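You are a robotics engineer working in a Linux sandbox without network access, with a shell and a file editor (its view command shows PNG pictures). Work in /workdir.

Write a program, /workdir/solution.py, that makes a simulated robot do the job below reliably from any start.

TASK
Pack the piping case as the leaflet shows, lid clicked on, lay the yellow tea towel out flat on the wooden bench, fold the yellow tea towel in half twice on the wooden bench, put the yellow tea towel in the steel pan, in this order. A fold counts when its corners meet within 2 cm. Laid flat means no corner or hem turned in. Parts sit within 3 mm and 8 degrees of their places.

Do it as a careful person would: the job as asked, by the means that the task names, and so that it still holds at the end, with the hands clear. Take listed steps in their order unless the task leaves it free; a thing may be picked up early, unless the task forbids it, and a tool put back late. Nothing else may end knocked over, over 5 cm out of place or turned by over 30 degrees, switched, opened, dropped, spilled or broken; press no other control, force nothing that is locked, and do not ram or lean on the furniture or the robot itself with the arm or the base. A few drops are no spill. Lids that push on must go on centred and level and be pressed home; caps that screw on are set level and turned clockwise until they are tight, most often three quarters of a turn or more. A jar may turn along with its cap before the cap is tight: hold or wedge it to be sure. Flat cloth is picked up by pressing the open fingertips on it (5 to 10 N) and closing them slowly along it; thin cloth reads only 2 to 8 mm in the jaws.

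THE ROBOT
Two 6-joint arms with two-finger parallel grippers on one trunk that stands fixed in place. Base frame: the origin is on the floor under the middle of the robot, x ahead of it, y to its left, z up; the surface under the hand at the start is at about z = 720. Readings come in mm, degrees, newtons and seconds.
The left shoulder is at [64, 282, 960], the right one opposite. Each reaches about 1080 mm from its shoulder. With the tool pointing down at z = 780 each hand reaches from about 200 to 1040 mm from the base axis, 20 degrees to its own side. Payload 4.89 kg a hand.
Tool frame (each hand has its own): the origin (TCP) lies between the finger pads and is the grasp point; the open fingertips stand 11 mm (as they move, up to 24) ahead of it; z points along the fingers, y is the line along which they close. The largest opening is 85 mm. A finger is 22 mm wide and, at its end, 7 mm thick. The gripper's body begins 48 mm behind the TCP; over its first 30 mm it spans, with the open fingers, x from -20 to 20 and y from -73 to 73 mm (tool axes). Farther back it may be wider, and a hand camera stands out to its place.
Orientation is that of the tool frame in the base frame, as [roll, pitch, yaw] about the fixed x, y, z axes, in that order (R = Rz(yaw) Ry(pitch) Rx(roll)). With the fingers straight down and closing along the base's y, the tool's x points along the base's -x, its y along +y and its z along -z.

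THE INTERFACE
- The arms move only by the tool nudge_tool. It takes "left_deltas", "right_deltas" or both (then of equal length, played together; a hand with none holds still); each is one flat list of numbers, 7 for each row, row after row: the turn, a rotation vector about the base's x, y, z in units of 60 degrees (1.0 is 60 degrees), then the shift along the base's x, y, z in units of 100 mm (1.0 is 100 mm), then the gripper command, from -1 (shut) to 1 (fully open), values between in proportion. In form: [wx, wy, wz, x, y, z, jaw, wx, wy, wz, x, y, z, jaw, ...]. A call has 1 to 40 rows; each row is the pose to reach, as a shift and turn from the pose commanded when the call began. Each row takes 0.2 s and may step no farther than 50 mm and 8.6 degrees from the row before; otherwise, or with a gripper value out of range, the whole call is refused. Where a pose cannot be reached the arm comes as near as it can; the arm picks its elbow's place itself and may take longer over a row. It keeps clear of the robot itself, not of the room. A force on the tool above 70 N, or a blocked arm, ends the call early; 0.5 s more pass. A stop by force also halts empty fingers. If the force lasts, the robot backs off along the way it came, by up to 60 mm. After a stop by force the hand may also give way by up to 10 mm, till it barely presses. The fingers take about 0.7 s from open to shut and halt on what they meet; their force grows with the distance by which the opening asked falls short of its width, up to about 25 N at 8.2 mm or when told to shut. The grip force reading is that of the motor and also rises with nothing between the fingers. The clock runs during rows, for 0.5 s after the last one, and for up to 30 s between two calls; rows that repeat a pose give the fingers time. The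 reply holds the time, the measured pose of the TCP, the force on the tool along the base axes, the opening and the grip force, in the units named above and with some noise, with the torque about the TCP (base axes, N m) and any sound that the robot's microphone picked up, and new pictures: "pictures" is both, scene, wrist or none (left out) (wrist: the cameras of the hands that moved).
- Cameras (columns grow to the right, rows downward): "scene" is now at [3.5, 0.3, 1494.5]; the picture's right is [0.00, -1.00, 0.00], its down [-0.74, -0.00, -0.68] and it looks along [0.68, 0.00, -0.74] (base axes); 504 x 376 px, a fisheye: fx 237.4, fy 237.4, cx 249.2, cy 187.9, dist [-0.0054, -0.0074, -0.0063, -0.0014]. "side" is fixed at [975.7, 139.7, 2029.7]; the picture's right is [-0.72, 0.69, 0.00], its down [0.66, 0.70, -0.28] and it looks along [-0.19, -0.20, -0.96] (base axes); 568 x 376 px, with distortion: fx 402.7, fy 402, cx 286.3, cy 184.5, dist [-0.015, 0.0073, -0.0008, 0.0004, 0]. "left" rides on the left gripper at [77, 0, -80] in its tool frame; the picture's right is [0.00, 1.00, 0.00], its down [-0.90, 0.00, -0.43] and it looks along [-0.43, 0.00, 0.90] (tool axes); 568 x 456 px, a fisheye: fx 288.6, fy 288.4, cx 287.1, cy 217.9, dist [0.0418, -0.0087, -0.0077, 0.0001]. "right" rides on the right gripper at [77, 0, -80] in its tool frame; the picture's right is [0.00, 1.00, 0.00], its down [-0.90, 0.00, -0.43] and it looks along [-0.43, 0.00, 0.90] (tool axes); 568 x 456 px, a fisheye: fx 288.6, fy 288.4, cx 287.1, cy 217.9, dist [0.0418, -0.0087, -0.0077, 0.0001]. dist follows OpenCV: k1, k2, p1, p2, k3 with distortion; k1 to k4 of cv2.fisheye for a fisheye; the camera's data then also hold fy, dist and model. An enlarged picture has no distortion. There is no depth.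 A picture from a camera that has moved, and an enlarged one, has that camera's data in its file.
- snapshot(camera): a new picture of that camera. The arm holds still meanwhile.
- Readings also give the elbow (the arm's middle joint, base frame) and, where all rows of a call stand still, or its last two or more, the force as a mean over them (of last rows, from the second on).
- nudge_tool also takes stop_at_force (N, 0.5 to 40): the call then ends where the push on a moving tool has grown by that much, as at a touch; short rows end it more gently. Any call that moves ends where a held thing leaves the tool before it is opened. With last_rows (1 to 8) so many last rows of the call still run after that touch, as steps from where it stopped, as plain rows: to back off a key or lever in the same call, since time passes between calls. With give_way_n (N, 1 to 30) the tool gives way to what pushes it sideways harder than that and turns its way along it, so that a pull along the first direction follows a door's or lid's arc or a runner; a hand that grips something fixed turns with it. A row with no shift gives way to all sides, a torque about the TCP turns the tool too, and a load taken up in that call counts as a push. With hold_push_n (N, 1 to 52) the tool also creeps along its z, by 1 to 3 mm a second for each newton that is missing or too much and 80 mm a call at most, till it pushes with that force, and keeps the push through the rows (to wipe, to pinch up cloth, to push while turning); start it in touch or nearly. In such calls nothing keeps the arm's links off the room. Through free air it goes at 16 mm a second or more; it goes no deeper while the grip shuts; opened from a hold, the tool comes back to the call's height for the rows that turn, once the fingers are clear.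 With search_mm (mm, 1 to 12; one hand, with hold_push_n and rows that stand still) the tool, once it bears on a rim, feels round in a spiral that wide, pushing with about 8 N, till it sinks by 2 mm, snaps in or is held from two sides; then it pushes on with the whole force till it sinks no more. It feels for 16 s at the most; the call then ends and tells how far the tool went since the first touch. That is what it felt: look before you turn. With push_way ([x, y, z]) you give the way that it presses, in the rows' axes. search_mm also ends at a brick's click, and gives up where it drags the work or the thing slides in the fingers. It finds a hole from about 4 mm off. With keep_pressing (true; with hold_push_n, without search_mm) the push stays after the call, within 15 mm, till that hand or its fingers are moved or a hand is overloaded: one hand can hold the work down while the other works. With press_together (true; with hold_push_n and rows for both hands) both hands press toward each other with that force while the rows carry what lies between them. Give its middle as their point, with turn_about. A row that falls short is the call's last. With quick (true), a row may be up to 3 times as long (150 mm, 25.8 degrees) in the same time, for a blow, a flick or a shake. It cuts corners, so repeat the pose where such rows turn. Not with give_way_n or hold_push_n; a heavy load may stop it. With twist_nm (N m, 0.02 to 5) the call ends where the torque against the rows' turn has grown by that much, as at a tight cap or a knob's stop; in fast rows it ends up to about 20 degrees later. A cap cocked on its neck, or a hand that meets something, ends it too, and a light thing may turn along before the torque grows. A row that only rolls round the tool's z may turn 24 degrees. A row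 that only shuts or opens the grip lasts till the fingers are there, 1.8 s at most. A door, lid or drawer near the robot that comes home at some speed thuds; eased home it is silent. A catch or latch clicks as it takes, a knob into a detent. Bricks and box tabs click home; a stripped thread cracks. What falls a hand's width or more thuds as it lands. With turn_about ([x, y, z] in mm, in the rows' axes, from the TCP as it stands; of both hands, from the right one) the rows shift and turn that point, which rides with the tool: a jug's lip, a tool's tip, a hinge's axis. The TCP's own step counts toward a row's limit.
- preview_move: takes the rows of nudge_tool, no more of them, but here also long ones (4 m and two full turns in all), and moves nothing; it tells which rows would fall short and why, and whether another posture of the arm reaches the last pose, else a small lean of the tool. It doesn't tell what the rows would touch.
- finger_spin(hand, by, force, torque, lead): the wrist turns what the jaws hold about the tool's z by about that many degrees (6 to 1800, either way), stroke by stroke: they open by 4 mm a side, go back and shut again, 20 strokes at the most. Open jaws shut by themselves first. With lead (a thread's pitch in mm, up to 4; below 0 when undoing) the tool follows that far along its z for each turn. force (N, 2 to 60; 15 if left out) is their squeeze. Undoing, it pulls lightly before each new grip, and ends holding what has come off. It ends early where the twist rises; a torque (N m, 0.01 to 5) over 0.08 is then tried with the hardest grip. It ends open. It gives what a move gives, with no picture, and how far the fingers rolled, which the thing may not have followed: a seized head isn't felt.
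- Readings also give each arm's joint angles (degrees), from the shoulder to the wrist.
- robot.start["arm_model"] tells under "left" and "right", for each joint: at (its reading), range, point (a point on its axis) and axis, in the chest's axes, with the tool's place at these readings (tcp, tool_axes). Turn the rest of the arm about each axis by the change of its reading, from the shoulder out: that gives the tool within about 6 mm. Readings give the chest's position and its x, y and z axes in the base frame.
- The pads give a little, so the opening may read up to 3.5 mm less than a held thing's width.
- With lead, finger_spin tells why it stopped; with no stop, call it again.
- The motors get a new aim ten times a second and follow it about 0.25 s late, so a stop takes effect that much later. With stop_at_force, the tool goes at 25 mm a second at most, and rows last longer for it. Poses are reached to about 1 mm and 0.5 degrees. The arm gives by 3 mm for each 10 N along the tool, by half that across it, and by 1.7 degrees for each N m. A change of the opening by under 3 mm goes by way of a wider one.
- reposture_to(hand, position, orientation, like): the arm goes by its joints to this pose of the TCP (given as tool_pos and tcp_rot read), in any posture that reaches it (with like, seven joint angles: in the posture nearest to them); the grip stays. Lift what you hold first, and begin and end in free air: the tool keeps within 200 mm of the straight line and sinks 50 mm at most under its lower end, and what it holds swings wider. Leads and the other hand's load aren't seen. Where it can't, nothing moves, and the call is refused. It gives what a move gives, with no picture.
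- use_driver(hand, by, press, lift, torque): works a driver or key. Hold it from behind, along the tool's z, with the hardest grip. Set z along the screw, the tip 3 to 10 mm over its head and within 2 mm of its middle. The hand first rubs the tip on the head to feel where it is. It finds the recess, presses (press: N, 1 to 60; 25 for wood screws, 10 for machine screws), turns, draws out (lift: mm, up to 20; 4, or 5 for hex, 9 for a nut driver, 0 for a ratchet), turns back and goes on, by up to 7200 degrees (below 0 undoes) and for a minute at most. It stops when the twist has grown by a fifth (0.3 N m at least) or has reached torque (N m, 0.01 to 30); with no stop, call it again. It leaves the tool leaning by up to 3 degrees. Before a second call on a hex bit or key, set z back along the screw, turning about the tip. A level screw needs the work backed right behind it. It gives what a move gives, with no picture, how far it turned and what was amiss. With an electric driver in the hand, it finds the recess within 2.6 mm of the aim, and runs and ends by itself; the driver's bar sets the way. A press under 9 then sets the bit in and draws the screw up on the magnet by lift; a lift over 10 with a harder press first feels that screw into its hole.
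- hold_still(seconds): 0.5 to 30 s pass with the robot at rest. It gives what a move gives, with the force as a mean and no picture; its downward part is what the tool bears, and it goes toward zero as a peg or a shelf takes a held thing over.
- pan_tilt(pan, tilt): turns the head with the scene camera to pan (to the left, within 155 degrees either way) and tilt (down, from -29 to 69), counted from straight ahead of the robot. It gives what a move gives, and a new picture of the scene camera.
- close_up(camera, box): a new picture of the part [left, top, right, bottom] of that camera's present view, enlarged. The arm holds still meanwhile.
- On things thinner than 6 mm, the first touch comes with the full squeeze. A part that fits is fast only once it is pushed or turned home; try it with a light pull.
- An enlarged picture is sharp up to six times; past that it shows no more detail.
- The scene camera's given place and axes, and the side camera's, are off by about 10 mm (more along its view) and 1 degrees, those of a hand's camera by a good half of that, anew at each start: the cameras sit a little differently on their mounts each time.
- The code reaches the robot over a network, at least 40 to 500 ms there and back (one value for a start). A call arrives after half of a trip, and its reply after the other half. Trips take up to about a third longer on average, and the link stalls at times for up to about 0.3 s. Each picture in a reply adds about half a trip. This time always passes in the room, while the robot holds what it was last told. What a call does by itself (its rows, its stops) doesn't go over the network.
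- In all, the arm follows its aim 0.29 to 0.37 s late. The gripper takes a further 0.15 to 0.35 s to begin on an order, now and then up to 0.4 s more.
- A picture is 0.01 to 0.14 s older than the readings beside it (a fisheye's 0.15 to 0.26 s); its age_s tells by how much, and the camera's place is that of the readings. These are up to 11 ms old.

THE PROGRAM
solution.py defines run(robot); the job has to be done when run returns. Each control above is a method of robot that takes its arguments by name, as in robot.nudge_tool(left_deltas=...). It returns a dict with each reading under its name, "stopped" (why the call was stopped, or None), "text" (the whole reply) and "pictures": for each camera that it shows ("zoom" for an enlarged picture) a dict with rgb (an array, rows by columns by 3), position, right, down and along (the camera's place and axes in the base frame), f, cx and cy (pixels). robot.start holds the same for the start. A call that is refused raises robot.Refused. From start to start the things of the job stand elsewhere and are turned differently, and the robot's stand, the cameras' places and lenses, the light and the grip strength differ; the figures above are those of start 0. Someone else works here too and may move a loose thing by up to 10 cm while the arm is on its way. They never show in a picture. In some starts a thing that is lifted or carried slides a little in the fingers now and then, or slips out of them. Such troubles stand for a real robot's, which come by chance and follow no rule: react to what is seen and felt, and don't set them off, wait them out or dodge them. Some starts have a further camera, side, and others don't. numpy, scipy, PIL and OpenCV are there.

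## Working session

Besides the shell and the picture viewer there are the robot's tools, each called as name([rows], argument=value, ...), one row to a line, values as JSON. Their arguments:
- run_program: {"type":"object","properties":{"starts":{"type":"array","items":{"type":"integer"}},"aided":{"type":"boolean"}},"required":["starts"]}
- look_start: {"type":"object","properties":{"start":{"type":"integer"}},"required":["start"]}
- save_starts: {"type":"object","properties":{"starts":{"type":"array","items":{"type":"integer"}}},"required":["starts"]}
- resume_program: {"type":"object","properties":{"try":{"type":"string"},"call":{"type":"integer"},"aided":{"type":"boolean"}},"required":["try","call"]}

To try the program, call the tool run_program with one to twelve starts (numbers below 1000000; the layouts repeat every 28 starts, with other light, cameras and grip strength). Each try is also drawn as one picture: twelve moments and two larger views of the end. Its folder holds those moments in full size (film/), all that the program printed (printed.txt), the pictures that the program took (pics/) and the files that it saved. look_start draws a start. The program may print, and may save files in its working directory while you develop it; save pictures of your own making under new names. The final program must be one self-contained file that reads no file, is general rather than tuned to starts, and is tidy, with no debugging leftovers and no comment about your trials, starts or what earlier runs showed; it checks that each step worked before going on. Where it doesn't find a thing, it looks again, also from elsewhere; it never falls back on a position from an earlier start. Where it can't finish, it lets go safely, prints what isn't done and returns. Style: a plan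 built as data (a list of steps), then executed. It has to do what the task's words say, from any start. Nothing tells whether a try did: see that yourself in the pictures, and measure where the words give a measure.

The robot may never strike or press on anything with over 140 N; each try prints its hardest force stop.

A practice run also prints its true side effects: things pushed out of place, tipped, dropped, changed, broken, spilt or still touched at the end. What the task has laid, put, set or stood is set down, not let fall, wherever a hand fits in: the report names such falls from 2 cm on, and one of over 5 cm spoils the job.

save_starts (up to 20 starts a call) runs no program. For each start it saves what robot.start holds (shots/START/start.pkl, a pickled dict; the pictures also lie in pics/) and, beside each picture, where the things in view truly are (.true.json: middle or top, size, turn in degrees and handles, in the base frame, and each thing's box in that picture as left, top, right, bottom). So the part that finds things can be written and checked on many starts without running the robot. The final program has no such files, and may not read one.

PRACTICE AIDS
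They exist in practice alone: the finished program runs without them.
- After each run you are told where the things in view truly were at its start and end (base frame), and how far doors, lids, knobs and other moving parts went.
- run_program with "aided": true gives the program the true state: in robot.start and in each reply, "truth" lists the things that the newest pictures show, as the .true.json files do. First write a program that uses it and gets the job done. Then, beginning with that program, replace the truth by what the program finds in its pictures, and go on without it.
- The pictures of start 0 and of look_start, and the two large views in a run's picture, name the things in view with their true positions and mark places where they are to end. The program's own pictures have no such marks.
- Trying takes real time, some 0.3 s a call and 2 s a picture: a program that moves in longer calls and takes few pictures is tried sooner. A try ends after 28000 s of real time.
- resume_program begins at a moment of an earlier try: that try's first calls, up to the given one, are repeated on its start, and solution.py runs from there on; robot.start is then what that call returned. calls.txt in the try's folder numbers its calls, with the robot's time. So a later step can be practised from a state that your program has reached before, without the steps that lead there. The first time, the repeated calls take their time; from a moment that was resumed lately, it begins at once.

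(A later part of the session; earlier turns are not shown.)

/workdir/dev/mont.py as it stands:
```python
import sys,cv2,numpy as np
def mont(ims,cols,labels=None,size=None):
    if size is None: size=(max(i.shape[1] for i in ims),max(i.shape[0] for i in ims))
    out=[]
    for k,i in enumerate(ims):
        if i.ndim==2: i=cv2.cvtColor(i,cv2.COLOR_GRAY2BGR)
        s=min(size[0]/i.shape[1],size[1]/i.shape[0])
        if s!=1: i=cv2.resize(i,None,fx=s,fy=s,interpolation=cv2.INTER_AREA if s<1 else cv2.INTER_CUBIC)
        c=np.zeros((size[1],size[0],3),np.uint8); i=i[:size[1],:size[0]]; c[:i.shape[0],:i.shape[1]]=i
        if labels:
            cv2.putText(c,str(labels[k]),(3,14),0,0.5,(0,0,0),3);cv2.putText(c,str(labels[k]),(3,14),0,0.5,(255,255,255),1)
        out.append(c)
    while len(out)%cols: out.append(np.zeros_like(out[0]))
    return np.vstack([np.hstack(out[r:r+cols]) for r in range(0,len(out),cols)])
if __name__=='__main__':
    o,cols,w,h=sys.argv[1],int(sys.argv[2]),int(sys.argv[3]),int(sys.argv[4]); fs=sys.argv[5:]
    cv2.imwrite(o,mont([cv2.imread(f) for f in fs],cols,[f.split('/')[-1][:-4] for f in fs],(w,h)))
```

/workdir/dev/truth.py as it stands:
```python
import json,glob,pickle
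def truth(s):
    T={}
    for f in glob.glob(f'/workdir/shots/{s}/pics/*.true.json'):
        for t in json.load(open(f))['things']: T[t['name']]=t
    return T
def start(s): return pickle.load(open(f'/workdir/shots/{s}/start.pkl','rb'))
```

```bash
cd /workdir; cat src/d_rig.py; cat src/c_body.py
```

```text
# ---------------------------------------------------------------- moving the robot

class Dropped(Failed):
    """What a hand held has left it."""


class Blocked(Failed):
    """A move is not possible, or did not get to its end."""


class OutOfReach(Blocked):
    """A move has ended short of a pose that the arm cannot take."""


@dataclass
class Outcome:
    touched: bool
    sounds: str


class Rig:
    """The robot's controls, with a record of where its arms are and what they have to keep clear of."""

    ARM_GAP, LINK_MARGIN = 14.0, 8.0
    TRUNK = {"crossbeam": ((28, 0, -182), (300, 1160, 40)), "mast": ((-90, 0, 200), (90, 90, 720)),
             "head": ((-45, 0, 560), (150, 160, 170))}

    def __init__(self, robot):
        self.robot = robot
        self.reading = robot.start
        self.arms = {hand: Arm(hand, robot.start) for hand in HANDS}
        self.opening = {hand: self.width(hand) if self.width(hand) > 8 else 0.0 for hand in HANDS}
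        self.mounts = {camera: np.zeros(6) for camera in HANDS + ("scene",)}
        self.floor = 720.0
        chest = np.array(robot.start["chest position"])
        self.things = {name: Box(Pose(chest + middle, np.eye(3)), np.array(size, float)) for name, (middle, size) in self.TRUNK.items()}

    # ---- readings

    def pose(self, hand):
        axes = Rotation.from_euler("xyz", self.reading[hand + "_tcp_rot"], degrees=True).as_matrix()
        return Pose(np.array(self.reading[hand + "_tool_pos"], float), axes)

    def fingertips(self, hand):
        return self.pose(hand).advanced(finger_reach(self.width(hand))).p

    def width(self, hand):
        return float(self.reading[hand + "_gripper_width"])

    def squeeze(self, hand):
        return float(self.reading[hand + "_finger_force"])

    def spread(self, hand):
        """How far apart the fingers are, or are about to be."""
        return max(self.opening[hand], self.width(hand))

    def force(self, hand):
        return np.array(self.reading.get(hand + "_mean force", self.reading[hand + "_ft_force"]), float)

    def picture(self, camera):
        return self.robot.snapshot(camera=camera)["pictures"][camera]

    def look(self, camera):
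        """A new picture, with the robot's own parts marked as hidden."""
        return self.view_of(camera, self.picture(camera))

    def close_up(self, camera, box, masked=True):
        reply = self.robot.close_up(camera=camera, box=[int(round(v)) for v in box])
        return self.view_of(camera, reply["pictures"]["zoom"], masked)

    def view_of(self, camera, picture, masked=True):
        view = View(camera, picture, self.mounts[camera])
        for hand in HANDS:
            centres, radii = body_spheres(self.arms[hand], [self.pose(hand)], self.width(hand))
            view.hide(centres[0], radii)
        if masked and camera in HANDS:
            view.hide_gripper(self.pose(camera), self.width(camera), 1.5 if self.mounts[camera].any() else 8.0)
        return view

    # ---- what is in the way

    def clearance(self, hand, poses, opening=None, load=(), ignore=()):
        """For each pose, the least gap between the arm and the room."""
        opening = self.spread(hand) if opening is None else opening
        centres, radii = body_spheres(self.arms[hand], poses, opening, load)
        gaps = centres[..., 2] - self.floor
        if "bench" in ignore:
            gaps = np.where(radii > 7, gaps, np.inf)
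        for name, box in self.things.items():
            if name not in ignore:
                gaps = np.minimum(gaps, box.distance(centres))
        return (gaps - radii - self.LINK_MARGIN * (radii > 44)).min(1)

    def arm_gap(self, tracks):
        """For each row of the hands' tracks, the gap between the arms; a hand without a track stands still."""
        return gap_between(*(body_spheres(self.arms[hand], tracks.get(hand, [self.pose(hand)]), self.spread(hand))
                             for hand in HANDS))

    # ---- moves

    def play(self, rows, **options):
        """Sends rows of (pose, opening) for one hand or both, in as many calls as it takes."""
        origin = {hand: self.pose(hand) for hand in rows}
        count, done, sounds = len(next(iter(rows.values()))), 0, ""
        while done < count:
            first, done = done, done + 1
            while done < min(count, first + 40) and all(
                    np.linalg.norm(turn_between(origin[hand].r, rows[hand][done][0].r)) < 160 for hand in rows):
                done += 1
            deltas = {}
            for hand, track in rows.items():
                numbers = []
                for pose, opening in track[first:done]:
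                    numbers += [*turn_between(origin[hand].r, pose.r) / 60, *(pose.p - origin[hand].p) / 100,
                                np.clip(2 * opening / FULL_OPENING - 1, -1, 1)]
                    self.opening[hand] = opening
                deltas[hand + "_deltas"] = [float(v) for v in numbers]
                origin[hand] = pose
            reply = self.reading = self.robot.nudge_tool(pictures="none", **deltas, **options)
            sounds += str(reply.get("heard", ""))
            stopped = reply["stopped"] or ""
            if "held thing" in stopped:
                raise Dropped(stopped)
            if "as much as was asked" in stopped or (stopped and "search_mm" in options):
                return Outcome(True, sounds)
            if stopped:
                raise Blocked(stopped)
            if "out of reach" in reply["text"]:
                raise OutOfReach("a pose was out of reach")
        return Outcome(False, sounds)

    def move(self, tracks, speed=45.0, opening=None, settle=0, **options):
        """Follows waypoints, as many for each hand, at up to `speed` mm a row, easing in and out."""
        tracks = {hand: [self.pose(hand)] + list(track) for hand, track in tracks.items()}
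        legs = np.max([[max(dist(a.p, b.p) / speed, np.linalg.norm(turn_between(a.r, b.r)) / 7.5, 1e-6)
                        for a, b in zip(track, track[1:])] for track in tracks.values()], 0)
        marks = np.concatenate([[0], np.cumsum(legs)])
        easing = [0.4, 0.75] if speed > 12 and marks[-1] > 1.5 else []
        steps = easing + [1.0] * max(math.ceil(marks[-1] - 2 * sum(easing)), 0 if easing else 1) + easing[::-1]
        places = np.interp(np.cumsum(steps) / sum(steps) * marks[-1], marks, np.arange(len(marks)))
        rows = {}
        for hand, track in tracks.items():
            jaw = self.opening[hand] if opening is None else opening
            legs = np.minimum(places.astype(int), len(track) - 2)
            rows[hand] = [(track[k].toward(track[k + 1], s - k), jaw) for k, s in zip(legs, places)]
            rows[hand] += rows[hand][-1:] * settle
        return self.play(rows, **options)

    def shift(self, hand, by, **how):
        return self.move({hand: [self.pose(hand).shifted(by)]}, **how)

    def rise(self, hands, level):
        """Lifts these hands to a level, as straight up as their arms allow."""
        goals = {hand: [self._raised(self.arms[hand], self.pose(hand), level) or self.pose(hand).advanced(-60)] for hand in hands}
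        with contextlib.suppress(OutOfReach):
            self.move(goals, 22.0)

    def jaws(self, hands, opening, over=1, wait=0, **options):
        """Opens or shuts the fingers evenly over some rows, in place."""
        return self.play({hand: [(self.pose(hand), self.opening[hand] + (opening - self.opening[hand]) * min(k / over, 1))
                                 for k in range(1, over + wait + 1)] for hand in hands}, **options)

    def route(self, hand, goal, start=None, beside=None, margin=12.0, **how):
        """A clear way to goal, as low and direct as will do, with the other hand at `beside`; None if there is none."""
        arm, start, beside = self.arms[hand], start or self.pose(hand), beside or self.pose(other(hand))
        ends = self.clearance(hand, [start, goal], **how)
        if not arm.fits([goal])[0] or ends[1] < 0 or self.arm_gap({hand: [goal], other(hand): [beside]})[0] < self.ARM_GAP:
            return None
        detours = [(0, 0), (90, 0), (60, 120), (200, 60)]
        for (apart, aside), level in itertools.product(detours, self.floor + np.array([0, 90, 130, 180, 250, 330, 420])):
            vias = []
            for end in (start, goal):
                away = (end.advanced(-150).p - beside.advanced(-150).p) * [1, 1, 0]
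                detour = (unit(away) * apart + [0, aside * arm.mirror[1], 0]) * (np.linalg.norm(away) < 450)
                vias.append(self._raised(arm, end.shifted(detour), level))
            if not all(vias):
                continue
            path = [start] + line(start, vias[0]) + arm.swing(*vias) + line(vias[1], goal)
            needed = np.minimum(margin, [min(ends[k] + 0.15 * dist(q.p, end.p) - 1 for k, end in enumerate((start, goal)))
                                         for q in path])
            if arm.follows(path) and (self.clearance(hand, path, **how) >= needed).all():
                gaps = self.arm_gap({hand: path, other(hand): [beside]})
                if gaps.min() > min(self.ARM_GAP, gaps[0] - 2):
                    return path[1:]
        return None

    @staticmethod
    def _raised(arm, pose, level):
        """The pose lifted to a level, and drawn in or out as far as the arm needs to reach it."""
        if pose.p[2] >= level:
            return pose
        inward = unit((arm.base - pose.p) * [1, 1, 0])
        options = [Pose(at_height(pose.p + inward * by, level), pose.r) for by in (0, 20, 45, 80, 130, 200, -40, -90)]
        fits = arm.fits(options)
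        return options[int(np.argmax(fits))] if fits.any() else None

    def travel(self, hand, goal, speed=45.0, opening=None, settle=0, **how):
        """Goes to goal by a clear way; the other arm, if it holds nothing, withdraws first."""
        if self.is_empty(other(hand)):
            self.park(other(hand))
        path = self.route(hand, goal, opening=max(self.spread(hand), opening or 0), **how)
        if path is None:
            raise Blocked(f"the {hand} hand has no clear way")
        self.move({hand: path}, speed, opening, settle)

    def travel_to_any(self, options, opening=None, margin=15.0, speed=45.0, **how):
        """Goes to the first of these (hand, pose) that can be reached, and tells which hand went; else None."""
        usable = np.zeros(len(options), bool)
        for hand in HANDS:
            own = [k for k, option in enumerate(options) if option[0] == hand]
            if own:
                poses = [options[k][1] for k in own]
                usable[own] = self.arms[hand].fits(poses) & (self.clearance(hand, poses, opening, **how) > margin)
                if not self.is_empty(other(hand)):
                    usable[own] &= self.arm_gap({hand: poses}) > 2 * self.ARM_GAP
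        for k in np.flatnonzero(usable)[:8]:
            try:
                self.travel(*options[k], speed, opening, settle=1, **how)
                return options[k][0]
            except Blocked:
                continue
        return None

    def look_at(self, target, distance, hands=HANDS, yaw=None, slant=0.0, aim=14.0):
        """A picture of the target from as near to this view as a hand can get; None if no hand can."""
        ranked = []
        for hand in hands:
            away = np.asarray(target) - self.arms[hand].base
            for tilt in slant + np.arange(0, 60 - slant, 8.0):
                for swing in (0, 25, -25, 50, -50, 80, -80, 115, -115, 180):
                    for farther in (1.0, 1.2, 1.5, 2.0):
                        pose = camera_pose(target, distance * farther, (bearing(away) if yaw is None else yaw) + swing, tilt, aim)
                        cost = tilt + 0.25 * abs(swing) + 30 * farther + np.linalg.norm(away) / 25
                        ranked.append((cost, hand, pose))
        hand = self.travel_to_any([option[1:] for option in sorted(ranked, key=lambda option: option[0])], FULL_OPENING)
        return hand and self.look(hand)

    def is_empty(self, hand):
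        return self.opening[hand] > 5

    def resting_pose(self, hand):
        arm = self.arms[hand]
        return Pose(arm.base + np.array([330, 170, 170]) * arm.mirror, pointing_down(20 * arm.mirror[1]))

    def is_parked(self, hand):
        return dist(self.pose(hand).p, self.resting_pose(hand).p) < 10

    def park(self, hand):
        if not self.is_parked(hand):
            path = self.route(hand, self.resting_pose(hand))
            if path is None:
                raise Blocked(f"the {hand} hand has no clear way back")
            self.move({hand: path})
# ---------------------------------------------------------------- keeping clear of things

@dataclass
class Box:
    pose: Pose
    size: np.ndarray

    @staticmethod
    def standing(xy, yaw, size, floor):
        return Box(Pose(at_height(xy, floor + size[2] / 2), turn(UP, yaw)), np.array(size, float))

    @property
    def yaw(self):
        return bearing(self.pose.r[:, 0])

    @property
    def top(self):
        return self.pose.p[2] + self.size[2] / 2

    def distance(self, points):
        """Signed distance of points from the box."""
        beyond = np.abs(self.pose.to_local(points)) - self.size / 2
        return np.linalg.norm(np.maximum(beyond, 0), axis=-1) + np.minimum(beyond.max(-1), 0)

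    def plan_distance(self, points):
        """Signed distance from the box's outline, seen from above."""
        beyond = np.abs((np.asarray(points)[..., :2] - self.pose.p[:2]) @ self.pose.r[:2, :2]) - self.size[:2] / 2
        return np.linalg.norm(np.maximum(beyond, 0), axis=-1) + np.minimum(beyond.max(-1), 0)

    def corners(self, margin=0.0):
        signs = np.array([[x, y, z] for x in (-1, 1) for y in (-1, 1) for z in (-1, 1)])
        return self.pose.to_base(signs * (self.size / 2 + margin))

    def outline(self, z=None):
        signs = np.array([[1, 1, 1], [-1, 1, 1], [-1, -1, 1], [1, -1, 1]])
        corners = self.pose.to_base(signs * self.size / 2)
        if z is not None:
            corners[:, 2] = z
        return corners


class Tray(Box):
    """A box that is open at the top."""

    def distance(self, points):
        return np.maximum(super().distance(points), -self.plan_distance(points) - 10)


@dataclass
class Cone:
    """A round thing, straight up to its shoulder and tapering from there; the pose is that of its foot."""

    pose: Pose
    radius: float
    shoulder: float
    height: float
    nose: float

    @property
    def axis(self):
        return self.pose.r[:, 2]

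    @property
    def middle(self):
        return self.pose.advanced(self.height / 2).p

    def distance(self, points):
        local = self.pose.to_local(points)
        aside, along = np.hypot(local[..., 0], local[..., 1]) - self.radius, local[..., 2]
        slope = math.atan2(self.radius - self.nose, self.height - self.shoulder)
        aside = np.maximum(aside, aside * math.cos(slope) + (along - self.shoulder) * math.sin(slope))
        along = np.maximum(-along, along - self.height)
        return np.hypot(np.maximum(aside, 0), np.maximum(along, 0)) + np.minimum(np.maximum(aside, along), 0)

    def plan_distance(self, points):
        spread = self.radius + self.height / 4 * np.linalg.norm(self.axis[:2])
        return np.linalg.norm(np.asarray(points)[..., :2] - self.middle[:2], axis=-1) - spread

    def corners(self, margin=0.0):
        return self.pose.to_base(np.vstack([circle(self.radius + margin, -margin), circle(self.radius + margin, self.shoulder),
                                            circle(self.nose + margin, self.height + margin, 12)]))


def hand_spheres(opening):
    """The gripper and its camera as rows of x, y, z, radius in the tool frame."""
    end, half = finger_reach(opening), opening / 2
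    finger = [(x, half + 3.5, end - 4.5, 4.5) for x in (-7, 0, 7)]
    finger += [(x, half + y, end - back, r) for x in (-6, 6) for y, back, r in ((5, 16, 5.5), (6, 29, 6.5))]
    finger += [(0, half + 9, end - 45, 12), (0, 22 + 0.8 * half, end - 62, 16), (0, 41 + 0.36 * half, -70, 20),
               (0, 14, -72, 23), (22, 18, -94, 24), (-22, 18, -94, 24)]
    camera = [(80, 9, -88, 19), (80, -9, -88, 19), (52, 0, -104, 16)]
    stem = [(0, 0, -108, 38), (0, 0, -140, 39), (0, 0, -172, 40), (0, 0, -205, 42)]
    return np.array(finger + [(x, -y, z, r) for x, y, z, r in finger] + camera + stem, float)


def body_spheres(arm, poses, opening, load=()):
    """Centres (poses, spheres, 3) and radii of a whole arm; `load` holds spheres that ride with the tool."""
    p, r = stacked(poses)
    riding = np.vstack([hand_spheres(opening), np.reshape(load, (-1, 4))])
    centres, radii = [np.einsum("nij,sj->nsi", r, riding[:, :3]) + p[:, None]], [riding[:, 3]]
    places = arm.solve(p, r)[2]
    for first, last, shares, radius in ((0, 1, np.linspace(0, 1, 7), 66), (2, 3, np.linspace(0, 1, 9), 50),
                                        (3, 4, (0.4, 0.8, 1.15), 46), (4, 5, (0.5, 1.0, 1.2), 46)):
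        for share in shares:
            centres.append(places[:, None, first] * (1 - share) + places[:, None, last] * share)
            radii.append([radius])
    return np.concatenate(centres, 1), np.concatenate(radii)


def gap_between(first, second):
    """For each pose, the least gap between two sets of spheres, leaving out the small ones."""
    (a, ra), (b, rb) = first, second
    a, ra, b, rb = a[:, ra > 6], ra[ra > 6], b[:, rb > 6], rb[rb > 6]
    squares = np.sum(a * a, 2)[:, :, None] + np.sum(b * b, 2)[:, None] - 2 * a @ b.transpose(0, 2, 1)
    return (np.sqrt(np.maximum(squares, 0)) - ra[:, None] - rb).min((1, 2))
```

```bash
cd /workdir; grep -n -m1 'MISSED Blocked' runs/030_start149/log.txt; n=$(grep -n -m1 'MISSED Blocked' runs/030_start149/log.txt | cut -d: -f1); sed -n "$((n-22)),$((n+14))p" runs/030_start149/log.txt | cut -c1-330
```

```text
47:MISSED Blocked('stopped in row 4 (left hand): the force on the tool passed its limit at 70 N (the readings are from after the stop); the commanded pose is now the measured one')
#23 t59 r54 nudge  r37 [355.9, 514.9, 869.5] F[-0.1, -0.1, -0.3] w85.2 g0.1 
#24 t0 r56 snaps right  taken:
#25 t65 r60 nudge  r22 [356.7, 520.4, 943.3] F[0.4, -0.8, -0.7] w85.2 g0.0 
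#26 t67 r61 nudge  r5 [356.2, 519.9, 953.6] F[0.0, -0.2, -0.8] w85.2 g0.1 
#27 t0 r63 snaps right  taken:
#28 t71 r65 nudge  r9 [387.7, 510.1, 880.3] F[0.0, 0.0, 0.2] w85.2 g0.0 
#29 t0 r67 snaps right  taken:
  box (215.0, 275.0, 40.0) 0.83 white
  box (194.0, 106.0, 57.0) 0.74 pale
  box (220.0, 240.0, 8.0) 0.59 dark_grey
===== put the brown tip on its peg
#30 t92 r120 nudge  r35 [390.5, -590.5, 1130.4] F[-0.6, 0.1, 0.4] w85.2 g0.0 
#31 t98 r125 nudge  l23 [947.4, 274.2, 977.5] F[-0.9, 6.1, 11.9] w78.8 g0.1 stopped in row 20 (left hand): the force on the tool passed  stops so far:1, the hardest at 85 N
#32 t100 r126 nudge  l18 [946.7, 264.4, 953.6] F[-1.6, -1.8, 2.7] w85.4 g0.1 stopped in row 6 (left hand): the force on the tool passed i stops so far:2, the hardest at 85 N
#33 t103 r128 nudge  l22 [937.2, 235.4, 950.5] F[-3.4, -1.1, 3.3] w84.4 g0.2 stopped in row 8 (left hand): the force on the tool passed i stops so far:3, the hardest at 90 N
#34 t104 r129 nudge  l5 [943.8, 202.1, 946.2] F[-10.9, -11.4, 13.1] w85.3 g0.0 stopped in row 4 (left hand): the force on the tool passed i stops so far:4, the hardest at 90 N
#35 t106 r131 nudge  l7 [953.8, 205.2, 946.7] F[-5.5, 1.1, 7.6] w85.3 g0.1 stopped in row 5 (left hand): the force on the tool passed i stops so far:5, the hardest at 90 N
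#36 t108 r132 nudge  l8 [950.3, 205.1, 946.5] F[-9.0, 1.7, 4.6] w85.4 g0.6 stopped in row 4 (left hand): the force on the tool passed i stops so far:6, the hardest at 90 N
#37 t110 r133 nudge  l5 [949.4, 201.0, 943.6] F[-12.5, -1.9, 3.8] w84.6 g0.1 stopped in row 4 (left hand): the force on the tool passed i stops so far:7, the hardest at 90 N
#38 t112 r135 nudge  l18 [940.6, 195.9, 945.4] F[-8.0, -1.0, 6.3] w85.6 g0.1 stopped in row 8 (left hand): the force on the tool passed i stops so far:8, the hardest at 90 N
PLAN brown left 33 [ 0.3   0.17 -0.94] None None
#39 t114 r138 nudge  l7 [943.3, 187.6, 927.1] F[-1.3, -0.2, -1.4] w36.7 g0.0 stopped in row 4 (left hand): the force on the tool passed i stops so far:9, the hardest at 90 N
MISSED Blocked('stopped in row 4 (left hand): the force on the tool passed its limit at 70 N (the readings are from after the stop); the commanded pose is now the measured one')
#40 t116 r139 nudge  l3 [942.4, 187.7, 927.8] F[-6.39, 0.12, -3.5] w37.7 g0.0  stops so far:9, the hardest at 90 N
#41 t117 r140 nudge  l1 [942.4, 187.7, 927.8] F[-6.06, -0.45, -3.8] w37.7 g0.1  stops so far:9, the hardest at 90 N
#42 t122 r144 nudge  l20 [390.6, 590.7, 1131.4] F[0.0, -0.8, 0.1] w37.7 g0.0  stops so far:9, the hardest at 90 N
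#43 t126 r147 nudge  r14 [527.2, -172.6, 1049.9] F[-0.2, -0.2, 1.2] w85.2 g0.2  stops so far:9, the hardest at 90 N
#44 t0 r149 snaps right  taken:
#45 t130 r153 nudge  r9 [767.7, -167.8, 1050.4] F[0.1, -0.8, 0.2] w85.2 g0.1  stops so far:9, the hardest at 90 N
#46 t0 r156 snaps right  taken:
#47 t135 r160 nudge  r17 [389.4, -591.2, 1129.7] F[0.1, 0.1, -0.6] w85.2 g0.0  stops so far:9, the hardest at 90 N
#48 t140 r164 nudge  l16 [762.9, 220.8, 1050.5] F[0.4, 0.4, 0.1] w85.0 g0.2  stops so far:9, the hardest at 90 N
#49 t0 r166 snaps left  taken:
#50 t143 r169 nudge  l9 [520.5, 217.6, 1049.7] F[0.3, -0.4, 0.5] w85.0 g0.0  stops so far:9, the hardest at 90 N
#51 t0 r171 snaps left  taken:
#52 t147 r175 nudge  l12 [516.0, 587.7, 1049.5] F[0.3, -0.4, -0.4] w85.0 g0.0  stops so far:9, the hardest at 90 N
#53 t0 r176 snaps left  taken:
```

View /workdir/runs/030_start149/film.png

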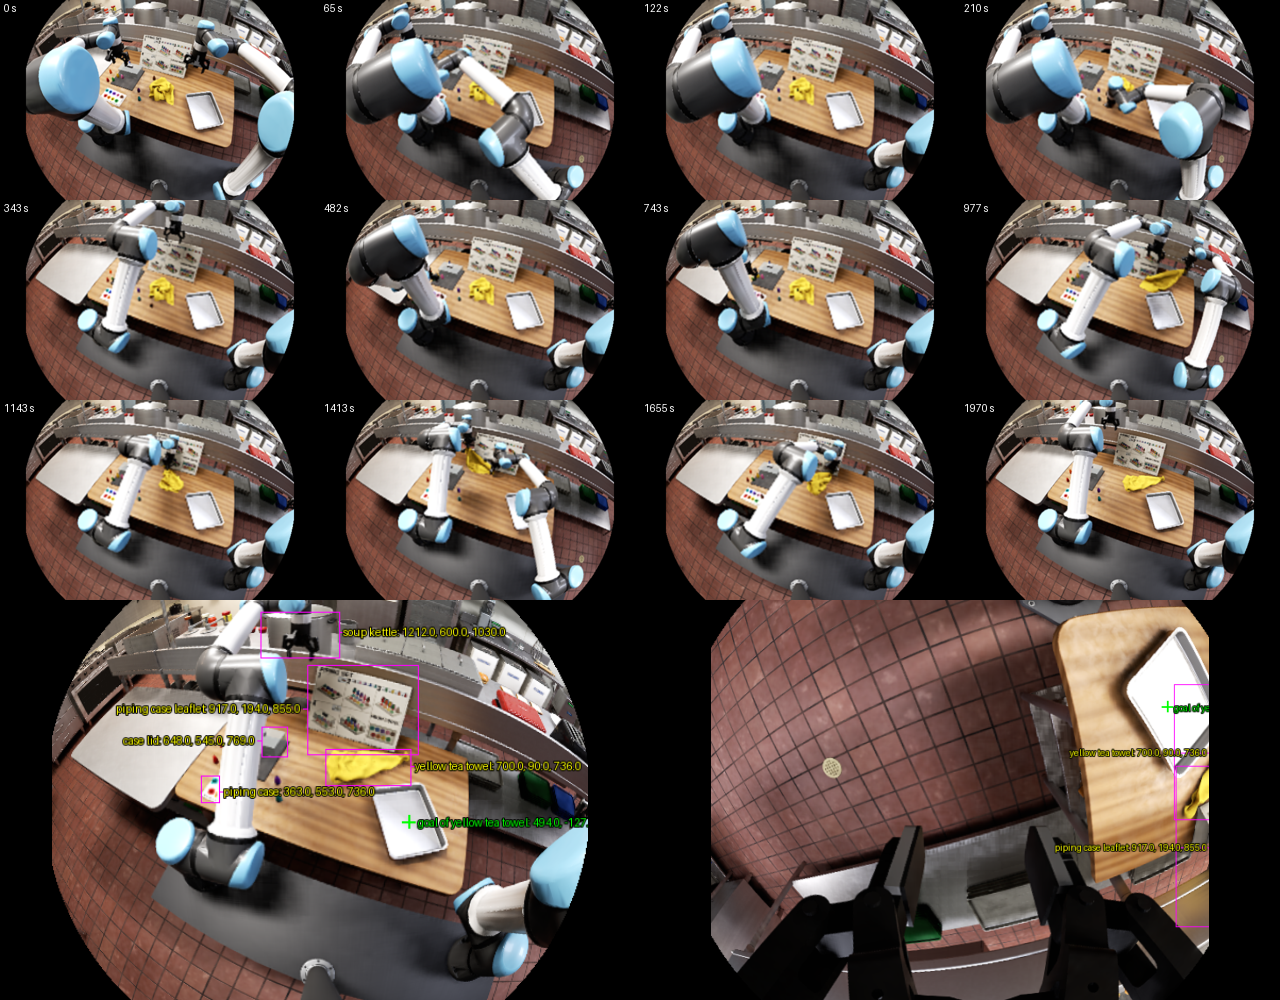

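```bash
cd /workdir; cat src/g_survey.py
```

```text
# ---------------------------------------------------------------- finding the things of the job

BENCH = (695.0, 1200.0, 1.0)
LEAFLET = (193.0, 420.0, 265.0)
LEAFLET_LEAN = 27.0
PAN = (215.0, 275.0, 40.0)
BOARD = (220.0, 240.0, 8.0)
CASE = (200.0, 112.0, 13.0)
LID = (194.0, 106.0, 57.0)
KNOB = (54.0, 15.0, 26.0)
DISC_RADIUS = 16.9
PEG_PLACES = np.array([(38.0 * (k - 2), 24.0, 0.0) for k in range(5)] + [(38.0 * (k - 1.5), -24.0, 0.0) for k in range(4)])
PEGS = [f"peg {k}" for k in range(len(PEG_PLACES))]

# Hue, and brightness beside that of the wood.
COLOURS = {"brown": (19, 0.45), "pink": (340, 1.0), "purple": (278, 0.55), "blue": (225, 0.65), "teal": (177, 0.6),
           "green": (122, 0.55), "yellow": (48, 1.0), "orange": (25, 1.0), "red": (3, 0.8)}
WARM = ("brown", "yellow", "orange", "red")


def vivid(view):
    """Where a picture is more strongly coloured than the wood, the floor and the cloth are."""
    warm = float(np.clip(view.wood_saturation + 0.13, 0.58, 0.74))
    needed = np.interp(view.hue, [0, 8, 14, 42, 48, 58, 74, 290, 320, 340, 360],
                       [0.45, warm - 0.08, warm, warm, 0.74, 0.74, 0.3, 0.26, 0.15, 0.19, 0.45])
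    return ramp(view.saturation - needed, -0.05, 0.07) * ramp(view.saturation * view.brightness, 0.06, 0.12)


def typical_hue(hues):
    rough = bearing(np.mean([heading(hue) for hue in hues], 0))
    return (rough + np.median(wrap(hues - rough))) % 360


def colour_at(views, points):
    """The hue and the brightness that these points have in the views that see them."""
    hues, brightness = [], []
    for view in views:
        pixels = view.project(points[view.sees(points)])
        if len(pixels):
            hues += list(view.sample(view.hue, pixels, nearest=True))
            brightness += list(view.sample(view.brightness, pixels))
    return (typical_hue(np.array(hues)), float(np.median(brightness))) if hues else None


def colour_mismatch(colour, shade):
    hue, brightness = shade
    return (wrap(colour[0] - hue) / (12 if abs(wrap(hue - 20)) < 45 else 22)) ** 2 + (math.log(colour[1] / brightness) / 0.5) ** 2


def piping_tip(pose, nose=5.3):
    return Cone(pose, 12.0, 16.0, 43.0, nose)


def resting_tip(xy, yaw, tilt, ground, nose=5.3):
    """A tip that touches the ground, with its middle over xy and its nose tilted from upright toward `yaw`."""
    axes = turn(UP, yaw) @ turn([0, 1, 0], tilt)
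    tip = piping_tip(Pose(at_height(xy, 0) - axes[:, 2] * 21.5, axes), nose)
    return piping_tip(tip.pose.shifted(UP * (ground - tip.corners()[:, 2].min())), nose)


class Scene:
    """What stands on the bench. All that is found goes into the rig's record of things to keep clear of."""

    def __init__(self, rig):
        self.rig, self.things, self.floor = rig, rig.things, rig.floor
        self.bench = None
        self.pegs = {}
        self.shades = {hand: COLOURS for hand in HANDS}
        self.packed = []
        self.is_closed = False

    def area(self, scale):
        return Sheet.around(self.bench.pose.p, (BENCH[0] + 160, BENCH[1] + 160), scale, self.bench.yaw)

    def on_bench(self, margin):
        return lambda points: self.bench.plan_distance(points) < -margin

    def support(self, xy):
        """The name of what a small thing at this place lies on."""
        under = [name for name in ("case", "board") if name in self.things and self.things[name].plan_distance(xy) < 4]
        return under[0] if under else "bench"

    def ground(self, xy):
        return self.floor if self.support(xy) == "bench" else self.things[self.support(xy)].top

    def taken(self):
        """The part of the bench's level that is no free bench, the towel aside."""
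        sheet = self.area(4.0)
        points = sheet.points() + UP * 4
        taken = self.bench.plan_distance(points) > 0
        for name, thing in self.things.items():
            if name != "towel":
                taken |= np.minimum(thing.plan_distance(points), thing.distance(points)) < (45 if name in self.loose_colours() else 1)
        return Region(sheet, taken)

    def loose_colours(self):
        return [name for name in COLOURS if name not in self.packed]

    def without(self, views, *names, margin=4.0):
        solids = [self.things[name].corners(margin) for name in names if name in self.things]
        return [view.without(solids) for view in views]

    def find_box(self, views, measures, size, base, least, near=None):
        """A box of this size whose top shows high in one of the measures; None if none scores at least so much."""
        def top(values):
            return [Box.standing(values, values[2], size, base).outline(base + height)]

        length, width, height = size
        layers = [(base + height, patch(length - 8, width - 8), border(length + 8, width + 8, 22))]
        area = self.area(4.0) if near is None else Sheet.around(near, (length + width + 200,) * 2, 4.0)
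        place, score, measure = max(((*match_stencil(views, area, measure, layers, math.hypot(length, width) / 2 + 40, range(0, 180, 4),
                                                     self.on_bench(min(length, width) / 4)), measure) for measure in measures),
                                    key=lambda match: match[1])
        log('  box',size,round(score,2),measure.__name__)
        if score < least:
            return None
        place = fit_outline(views, top, place, np.array([15.0, 15.0, 4.0]), (14, 8, 5), 9.0, measure).values
        return Box.standing(place, place[2], size, base)

    # ---- the furniture

    def find_bench(self, views):
        depth, length, _ = BENCH
        layers = [(self.floor, border(depth - 160, length - 160, 75), border(depth + 10, length + 10, 75))]
        area = Sheet.around((700, 0, self.floor), (2200, 3000), 14.0)
        place, score = match_stencil(views, area, wood, layers, 800, range(0, 180, 3))
        if score < 0.35:
            return False
        place[2] = wrap(place[2] + (180 if heading(place[2])[:2] @ place[:2] < 0 else 0))
        self.bench = Box.standing(place, place[2], BENCH, self.floor - 1)
        return True

    def refine_bench(self, views):
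        def solid(values):
            return [Box.standing(values, values[2], BENCH, self.floor - 1).outline(self.floor)]

        fit = fit_outline(views, solid, [*self.bench.pose.p[:2], self.bench.yaw], np.array([30.0, 30.0, 3.0]),
                          (50, 25, 12, 7), 25.0, wood)
        self.bench = Box.standing(fit.values, fit.values[2], BENCH, self.floor - 1)
        for name, side in (("furniture on the left", 1), ("furniture on the right", -1)):
            middle = self.bench.pose.to_base([0, side * (BENCH[1] / 2 + 405), 0])
            self.things[name] = Box.standing(middle, self.bench.yaw, (BENCH[0] + 160, 800, 50), self.floor)

    def find_leaflet(self, views):
        depth, width, height = LEAFLET
        slope = math.tan(math.radians(LEAFLET_LEAN))
        layers = [(self.floor, patch(30, width, (17, 0)), patch(30, width, (-17, 0)))]
        for rise in (30, 90, 160):
            strip, wider = patch(30, width, (slope * rise, 0)), patch(30, width + 100, (slope * rise, 0))
            layers.append((self.floor + rise, strip, lambda x, y, a=strip, b=wider: b(x, y) & ~a(x, y)))

        def front(values):
            corners = [(slope * rise, side * width / 2, rise) for side in (-1, 1) for rise in (0, height)]
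            return [Pose(at_height(values, self.floor), turn(UP, values[2])).to_base(corners)]

        views = self.without(views, "pan", "case")
        place, score = match_stencil(views, self.area(5.0), colourless, layers, 300,
                                     self.bench.yaw + np.arange(-45, 46, 3), self.on_bench(60))
        if score < 0.3:
            return False
        place = fit_outline(views, front, place, np.array([20.0, 20.0, 8.0]), (35, 20, 10), 15.0, colourless).values
        foot = Pose(at_height(place, self.floor), turn(UP, place[2]))
        face = foot.r @ turn([0, 1, 0], LEAFLET_LEAN)
        slant = height / math.cos(math.radians(LEAFLET_LEAN))
        self.things["leaflet"] = Box(Pose(foot.p + face @ [10, 0, slant / 2], face), np.array([20.0, width + 6, slant]))
        self.things["leaflet's back"] = Box.standing(foot.to_base([depth - 35, 0, 0]), place[2], (70, width, height), self.floor)
        return True

    # ---- the case

    @property
    def case(self):
        box = self.things["case"]
        return Pose(at_height(box.pose.p, box.top), box.pose.r)

    def set_case(self, place):
        self.things["case"] = Box.standing(place, place[2], CASE, self.floor)
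        for name, peg in zip(PEGS, PEG_PLACES):
            self.things[name] = Cone(Pose(self.case.to_base(peg), self.case.r), 10.0, 4.0, 19.0, 5.0)
        for colour in self.packed:
            self.things[colour] = piping_tip(self.seat(colour))

    def seat(self, colour):
        return self.things[PEGS[self.pegs[colour]]].pose

    def find_case(self, views):
        def discs(x, y, radius=14):
            return np.min([np.hypot(x - peg[0], y - peg[1]) for peg in PEG_PLACES], 0) < radius

        layers = [(self.floor + CASE[2], lambda x, y: patch(*CASE[:2])(x, y) & ~discs(x, y, 19), discs)]
        place, score = match_stencil(views, self.area(3.0), colourless, layers, 118,
                                     range(0, 360, 4), self.on_bench(20))
        if score > 0.4:
            self.set_case(place)
        return score > 0.4

    def fit_case(self, views, calibrate=(), reaches=(6, 3)):
        """Measures the case by its coloured discs, and with it how the cameras to calibrate sit on their mounts."""
        def discs(values):
            for view in views:
                if view.camera in calibrate:
                    view.remount(values[3:].reshape(-1, 6)[calibrate.index(view.camera)])
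            top = Pose(at_height(values, self.floor + CASE[2]), turn(UP, values[2]))
            return [top.to_base(peg + circle(DISC_RADIUS)) for peg in PEG_PLACES]

        guess = np.concatenate([[*self.case.p[:2], self.things["case"].yaw], *(self.rig.mounts[hand] for hand in calibrate)])
        spread = np.array([12.0, 12.0, 3.0] + [5.0, 5.0, 6.0, 0.5, 0.5, 0.5] * len(calibrate))
        rough = fit_outline(views, discs, guess, spread, reaches, 6.0, lambda view: -colourless(view))
        return fit_outline(views, discs, rough.values, spread, (3, 1.5), 3.5, tolerance=0.6)

    def check_case(self, view, update=True):
        """Measures the case anew in a close picture; False if it is not there any more."""
        fit = self.fit_case(self.without([view], *PEGS, *self.packed, margin=0.8))
        log('  casefit',np.round(fit.values-[*self.case.p[:2],self.things["case"].yaw],1),round(fit.agreement,2),round(fit.coverage,2))
        if update and fit.agreement > 0.6 and fit.coverage > 0.12:
            self.set_case(fit.values)
        return fit.agreement > 0.55

    def name_pegs(self, views):
        colours = [colour_at(views, self.case.to_base(peg + circle(13.0))) for peg in PEG_PLACES]
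        if None in colours:
            return False
        names = list(COLOURS)
        rows, columns = linear_sum_assignment([[colour_mismatch(colour, COLOURS[name]) for name in names] for colour in colours])
        self.pegs = {names[column]: int(row) for row, column in zip(rows, columns)}
        for hand in HANDS:
            own = [view for view in views if view.camera == hand]
            self.shades[hand] = {name: colour_at(own, self.seat(name).p + circle(13.0)) or COLOURS[name] for name in names}
        return True

    def tinted(self, view, colour):
        """Where a picture shows this colour, in shade or as bright as the same camera saw it on the case."""
        off = np.minimum(*(abs(wrap(view.hue - shades[colour][0])) for shades in (COLOURS, self.shades[view.camera])))
        return (vivid(view) * ramp(off, *((16, 9) if colour in WARM else (36, 24)))).astype(np.float32)

    def mismatches(self, views, tip):
        """How badly the tip's colour in these pictures fits that of each loose tip; None if they do not show it."""
        points = tip.pose.to_base(np.vstack([circle(radius, z) for radius, z in ((9.5, 7), (9.5, 14), (7, 21), (5, 29))]))
        hues, glare, brightness = [], [], []
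        for view in views:
            pixels = view.project(points[view.sees(points)])
            pixels = pixels[view.sample(vivid(view).astype(np.float32), pixels) > 0.3] if len(pixels) else pixels
            if len(pixels) > 10:
                hues += list(view.sample(view.hue, pixels, nearest=True))
                glare += list(view.sample(view.rgb, pixels, nearest=True).max(1))
                brightness += list(view.sample(view.brightness, pixels))
        if not hues:
            return None
        seen = typical_hue(np.array(hues)[np.array(glare) <= max(np.percentile(glare, 15), 240)]), np.median(brightness)
        return {name: colour_mismatch(seen, COLOURS[name]) for name in self.loose_colours()}

    # ---- the other things

    def find_pan(self, views, least=0.55, near=None):
        pan = self.find_box(self.without(views, "leaflet", "case"), (pale, white), PAN, self.floor, least, near)
        if pan:
            self.things["pan"] = Tray(pan.pose, pan.size)
        return pan is not None

    def set_lid(self, pose):
        """`pose` is that of the middle of the lid's top face."""
        self.things["lid"] = Box(pose.advanced(-LID[2] / 2), np.array(LID))
        self.things["knob"] = Box(pose.advanced(KNOB[2] / 2), np.array(KNOB))

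    def find_lid(self, views):
        lid = self.find_box(self.without(views, "leaflet", "case", "pan"), (pale, white), LID, self.floor + BOARD[2], 0.45)
        if lid:
            self.set_lid(lid.pose.advanced(LID[2] / 2))
        return lid is not None

    def find_board(self, views):
        board = self.find_box(self.without(views, "leaflet", "lid", "pan"), (dark_grey,), BOARD, self.floor, 0.35)
        if board:
            self.things["board"] = board
        return board is not None

    def follow_closed_case(self, views):
        """Notices if the closed case has been moved, as far as these pictures show it."""
        lid, views = self.things["lid"], self.without(views, "leaflet", "pan")
        found = self.find_box(views, (pale, white), LID, lid.top - LID[2], 0.62, lid.pose.p)
        if found and dist(found.pose.p, lid.pose.p) > 20 and all(
                any(view.sees(box.outline(lid.top)).all() for view in views) for box in (lid, found)):
            log('CASE MOVED',found.pose.p-lid.pose.p)
            self.set_lid(found.pose.advanced(LID[2] / 2))
            self.things["case"] = Box.standing(found.pose.p, found.yaw, CASE, self.floor)

    def find_towel(self, views):
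        sheet = self.area(2.0)
        sheet.frame.p[2] = self.floor + 2
        cloth = Cloth.find(self.without(views, "leaflet", "case", "lid"), sheet)
        if cloth:
            self.things["towel"] = cloth
        return cloth

    # ---- the tips

    def measure_tip(self, views, colour, near, search, known=None):
        """The tip of this colour within `search` mm of a place, and how well it fits the pictures (1 at best).

        From aslant a tip that stands looks much like one that lies, so how it was `known` to be counts too.
        """
        ground, matches = self.ground(near), []
        sheet = Sheet.around(at_height(near, ground + 14), (2 * search + 110,) * 2, 1.25)
        flats = [view.flatten(sheet, self.tinted(view, colour)) for view in views]
        for yaw, tilt in [(0, 0)] + [(yaw, 103) for yaw in range(0, 360, 20)]:
            corners, score = resting_tip(near, yaw, tilt, ground).corners(), 0.0
            for view, (values, seen) in zip(views, flats):
                inside = np.zeros((89, 89), np.uint8)
                outline = (view.cast(corners, ground + 14) - sheet.frame.p)[:, :2] / sheet.scale + 44
                cv2.fillConvexPoly(inside, cv2.convexHull(np.round(outline).astype(np.int32)), 1)
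                around = cv2.dilate(inside, np.ones((9, 9))) - inside
                kernel = (inside / inside.sum() - around / around.sum()).astype(np.float32)
                score = score + cv2.filter2D(((values - 0.3) * seen).astype(np.float32), -1, kernel) / len(views)
            score = np.where(np.linalg.norm(sheet.points() - sheet.frame.p, axis=-1) < search, score, -1)
            row, column = np.unravel_index(np.argmax(score), score.shape)
            matches.append((score[row, column], sheet.to_base([column, row])[:2], yaw, tilt))
        fits = [(0.0, 0.0, None)]
        for score, xy, yaw, tilt in [matches[0], max(matches[1:], key=lambda match: match[0])]:
            if score < 0.15:
                continue
            ground = self.ground(xy)
            fit = fit_outline(views, lambda v: [resting_tip(v, v[2], v[3], ground, v[4]).corners()], [*xy, yaw, tilt, 5.3],
                              np.array([5.0, 5.0, 25.0, 4.0 if tilt else 0.01, 0.5]), (4, 2.5, 1.5), 2.5, tolerance=0.7)
            tip, quality = resting_tip(fit.values, *fit.values[2:4], ground, fit.values[4]), (score + fit.agreement) / 2
            unchanged = known is not None and dist(known.middle, tip.middle) < 18 and known.axis @ tip.axis > 0.8
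            fits.append((quality + 0.15 * unchanged, quality, tip))
        _, quality, tip = max(fits, key=lambda fit: fit[0])
        return tip, quality

    def find_tips(self, views):
        """Finds the tips that are not packed yet."""
        views = self.without(self.without(views, "leaflet", "lid", *self.packed), "case", *PEGS, margin=-1.0)
        names, sheet, found = self.loose_colours(), self.area(3.0), []
        sheet.frame.p[2] += 18
        for name in names:
            values = merged(views, sheet, lambda view: self.tinted(view, name))[0] * self.on_bench(-15)(sheet.points())
            blobs = cv2.GaussianBlur(values, (0, 0), 2.2) - cv2.GaussianBlur(values, (0, 0), 7)
            peaks = np.argwhere((blobs == cv2.dilate(blobs, np.ones((11, 11)))) & (blobs > 0.1))
            for row, column in sorted(peaks, key=lambda peak: -blobs[tuple(peak)])[:4]:
                place = sheet.to_base([column, row])
                best = sorted((view for view in views if view.sees(place + circle(14.0)).mean() > 0.6),
                              key=lambda view: dist(view.pose.p, place) / unit(view.pose.p - place)[2] ** 3)[:2]
                tip, quality = self.measure_tip(best, name, place, 16.0) if best else (None, 0)
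                mismatches = quality > 0.4 and self.mismatches(best, tip)
                if mismatches:
                    in_the_cloth = name in WARM and self.things["towel"].plan_distance(place) < -15
                    found.append((quality - 0.35 * in_the_cloth, tip, mismatches))
        found.sort(key=lambda item: -item[0])
        found = [item for k, item in enumerate(found) if all(dist(item[1].middle, better[1].middle) > 17 for better in found[:k])]
        costs = np.array([[min(mismatches[name] + 10 * (1 - quality), 9) for name in names]
                          for quality, _, mismatches in found]).reshape(len(found), len(names))
        for name in names:
            self.things.pop(name, None)
        for row, column in zip(*linear_sum_assignment(costs)):
            if costs[row, column] < 9:
                self.things[names[column]] = found[row][1]

    # ---- looking round

    def overview(self, places=((-150, -390), (90, -390), (90, 0), (-150, 0), (-150, 370), (90, 370)), distance=430.0, swing=0.0):
        """Pictures from high over these places of the bench, given from its middle to the back and to the left."""
        views = [self.rig.look_at(self.bench.pose.to_base([back, left, 0]), distance, yaw=self.bench.yaw + swing, aim=8.0)
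                 for back, left in places]
        return [view for view in views if view]

    def keep_above(self, height):
        self.things["unexplored"] = Box.standing(self.bench.pose.p, self.bench.yaw, (*BENCH[:2], height), self.floor)

    def locate_bench(self):
        rig = self.rig
        views = [rig.view_of(camera, rig.robot.start["pictures"][camera]) for camera in ("scene",) + HANDS]
        rig.move({hand: [Pose(at_height(rig.pose(hand).p, rig.resting_pose(hand).p[2]), rig.pose(hand).r)] for hand in HANDS})
        for pan in (0, -45, 45, None):
            if self.find_bench(views):
                return
            if pan is not None:
                rig.reading = rig.robot.pan_tilt(pan=pan, tilt=48)
                views.append(rig.look("scene"))
        raise Failed("the wooden bench is not in sight")

    def calibrate(self):
        """Measures the case from several sides, which also shows how the hands' cameras sit on their mounts."""
        views = []
        for hand in sorted(HANDS, key=self.rig.is_parked):
            outward = bearing(self.case.p - self.rig.arms[hand].base)
            for swing, distance, slant, aim in ((-65, 240, 0, 4), (0, 300, 20, 20), (65, 240, 0, 12)):
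                views.append(self.rig.look_at(self.case.p, distance, (hand,), outward + swing, slant, aim))
        views = [view for view in views if view]
        hands = tuple(hand for hand in HANDS if any(view.camera == hand for view in views))
        if not views:
            return False
        self.find_case(views)
        fit = self.fit_case(views, hands, (17, 12, 8, 5))
        if fit.agreement < 0.6:
            return False
        self.set_case(fit.values[:3])
        self.rig.mounts.update(zip(hands, fit.values[3:].reshape(-1, 6)))
        return self.name_pegs(views)

    def survey(self):
        self.locate_bench()
        views = []
        for swing in (0, 50, -50):
            self.keep_above(LEAFLET[2] + 15)
            views += self.overview(swing=swing)
            self.refine_bench(views)
            if self.find_case(views) and self.find_pan(views) and self.find_leaflet(views):
                self.keep_above(LID[2] + KNOB[2] + 15)
                if self.pegs or self.calibrate():
                    for view in views:
                        view.remount(self.rig.mounts[view.camera])
                    self.refine_bench(views)
                    if self.find_pan(views) and self.find_leaflet(views) and self.find_lid(views) and self.find_towel(views):
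                        self.find_board(views)
                        self.find_tips(views)
                        del self.things["unexplored"]
                        return
        raise Failed("the case, its lid, the leaflet, the towel and the pan were not all found")

    def look_again(self, swing=0.0, closely=False):
        """Looks over the whole bench for the loose things, and if asked from close by round the lid."""
        self.keep_above(LID[2] + KNOB[2] + 15)
        views = self.overview(swing=swing)
        if closely:
            back, left, _ = self.bench.pose.to_local(self.things["lid"].pose.p)
            views += self.overview([(back + b, left + a) for a in (-170, 0, 170) for b in (-250, -60)], 270.0, -swing)
        del self.things["unexplored"]
        self.find_pan(views)
        self.find_lid(views)
        self.find_towel(views)
        if self.find_case(views):
            for _ in range(2):
                view = self.rig.look_at(self.case.p, 220.0)
                if view:
                    self.set_case(self.fit_case(self.without([view], *PEGS, *self.packed), reaches=(12, 8, 4)).values)
        self.find_tips(views)
```

```bash
cd /workdir; sed -n 1,36p runs/030_start149/log.txt | cut -c1-200; cat dev/lib.py; ls dev
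```

```text
===== find the things of the job
#1 t2 r1 nudge  l5 [454.3, 468.0, 1130.0] F[-0.7, 0.0, 0.0] w85.4 g0.1 r5 [559.8, 26.6, 1129.8] F[0.4, 0.0, 0.1] w85.2 g0.0 
#2 t4 r3 nudge  l5 [389.4, 590.7, 1128.9] F[-0.8, 0.2, 0.0] w85.4 g0.1 
#3 t7 r4 nudge  r8 [516.4, -172.9, 1050.7] F[-0.3, 1.0, 0.0] w85.2 g0.2 
#4 t0 r6 snaps right  taken:
#5 t11 r8 nudge  r9 [754.8, -172.9, 1048.9] F[-0.4, -0.5, 0.4] w85.2 g0.1 
#6 t0 r9 snaps right  taken:
#7 t16 r12 nudge  r16 [389.1, -591.2, 1130.4] F[0.1, 0.8, 0.1] w85.2 g0.1 
#8 t20 r15 nudge  l16 [756.0, 216.3, 1051.5] F[0.4, 0.3, 0.2] w85.4 g0.0 
#9 t0 r16 snaps left  taken:
#10 t24 r18 nudge  l9 [514.6, 217.1, 1050.3] F[0.3, 0.1, -0.1] w85.4 g0.0 
#11 t0 r20 snaps left  taken:
#12 t28 r22 nudge  l12 [515.7, 587.8, 1049.0] F[-0.2, 0.1, 0.0] w85.4 g0.0 
#13 t0 r23 snaps left  taken:
#14 t31 r25 nudge  l9 [755.7, 586.2, 1050.4] F[-0.3, 0.6, -0.4] w85.4 g0.0 
#15 t0 r27 snaps left  taken:
  box (215.0, 275.0, 40.0) 0.76 white
#16 t38 r34 nudge  l12 [399.6, 528.5, 870.0] F[-0.2, -0.2, -0.6] w85.4 g0.1 
#17 t0 r36 snaps left  taken:
#18 t42 r38 nudge  l13 [360.9, 552.5, 957.3] F[0.9, 0.5, 0.3] w85.4 g0.0 
#19 t0 r41 snaps left  taken:
#20 t46 r43 nudge  l13 [369.3, 612.0, 876.6] F[0.3, 0.1, -0.7] w85.4 g0.1 
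#21 t0 r45 snaps left  taken:
#22 t50 r47 nudge  l12 [389.8, 589.0, 1130.3] F[-0.1, -0.3, -0.2] w85.4 g0.0 
#23 t59 r54 nudge  r37 [355.9, 514.9, 869.5] F[-0.1, -0.1, -0.3] w85.2 g0.1 
#24 t0 r56 snaps right  taken:
#25 t65 r60 nudge  r22 [356.7, 520.4, 943.3] F[0.4, -0.8, -0.7] w85.2 g0.0 
#26 t67 r61 nudge  r5 [356.2, 519.9, 953.6] F[0.0, -0.2, -0.8] w85.2 g0.1 
#27 t0 r63 snaps right  taken:
#28 t71 r65 nudge  r9 [387.7, 510.1, 880.3] F[0.0, 0.0, 0.2] w85.2 g0.0 
#29 t0 r67 snaps right  taken:
  box (215.0, 275.0, 40.0) 0.83 white
  box (194.0, 106.0, 57.0) 0.74 pale
  box (220.0, 240.0, 8.0) 0.59 dark_grey
===== put the brown tip on its peg
#30 t92 r120 nudge  r35 [390.5, -590.5, 1130.4] F[-0.6, 0.1, 0.4] w85.2 g0.0 
import sys,glob,json,pickle,os
sys.path.insert(0,'/workdir/dev')
from truth import truth,start
from mont import mont
for f in sorted(glob.glob('/workdir/src/*.py')): exec(compile(open(f).read(),f,'exec'))
def bgr(i): return np.ascontiguousarray(i[...,::-1])
def show(ims,cols,labels=None,size=None,out='/workdir/view/a.png'): cv2.imwrite(out,mont([bgr(i) if i.ndim==3 else i for i in ims],cols,labels,size))
def loadpic(png):
    d=json.load(open(png[:-3]+'json')); d['rgb']=bgr(cv2.imread(png)); return d
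class Still:
    """fake robot that only returns the start pictures"""
    def __init__(s,n): s.start=start(n)
    def snapshot(s,camera): return {'pictures':{camera:s.start['pictures'][camera]}}
def shots(run):
    out=[json.loads(l) for l in open(f'/workdir/runs/{run}/shots.jsonl')]
    pngs=[p for p in sorted(glob.glob(f'/workdir/runs/{run}/pics/*.png'),key=lambda p:int(os.path.basename(p).split('_')[0])) if not os.path.basename(p).startswith('000')]
    pngs=pngs[len(pngs)-len(out):] if len(pngs)>len(out) else pngs
    for d,p in zip(out,pngs):
        assert p.endswith(d['cam']+'.png'),(p,d['cam']); d['png']=p
    return [d for d in out if 'png' in d]
class Fake:
    def __init__(s,n): s.start=start(n%28)
def mkrig(run): return Rig(Fake(int(run.split('start')[1])))
def mkview(rig,d):
    rig.reading=d['reading']; p=dict(d['pic']); p['rgb']=bgr(cv2.imread(d['png'])); return rig.view_of(d['camera'],p)
build.py
colstat.py
corn.py
ed.py
folds.py
kinall.sh
lay.py
lib.py
lint.py
mont.py
mounts.pkl
peek.py
pics.py
room.py
sum.py
sum.sh
t_clamp.py
t_first.py
t_flat.py
t_geo.py
t_kin.py
t_sur.py
t_tip.py
t_tips.py
truth.py
watch.py
why.py
```

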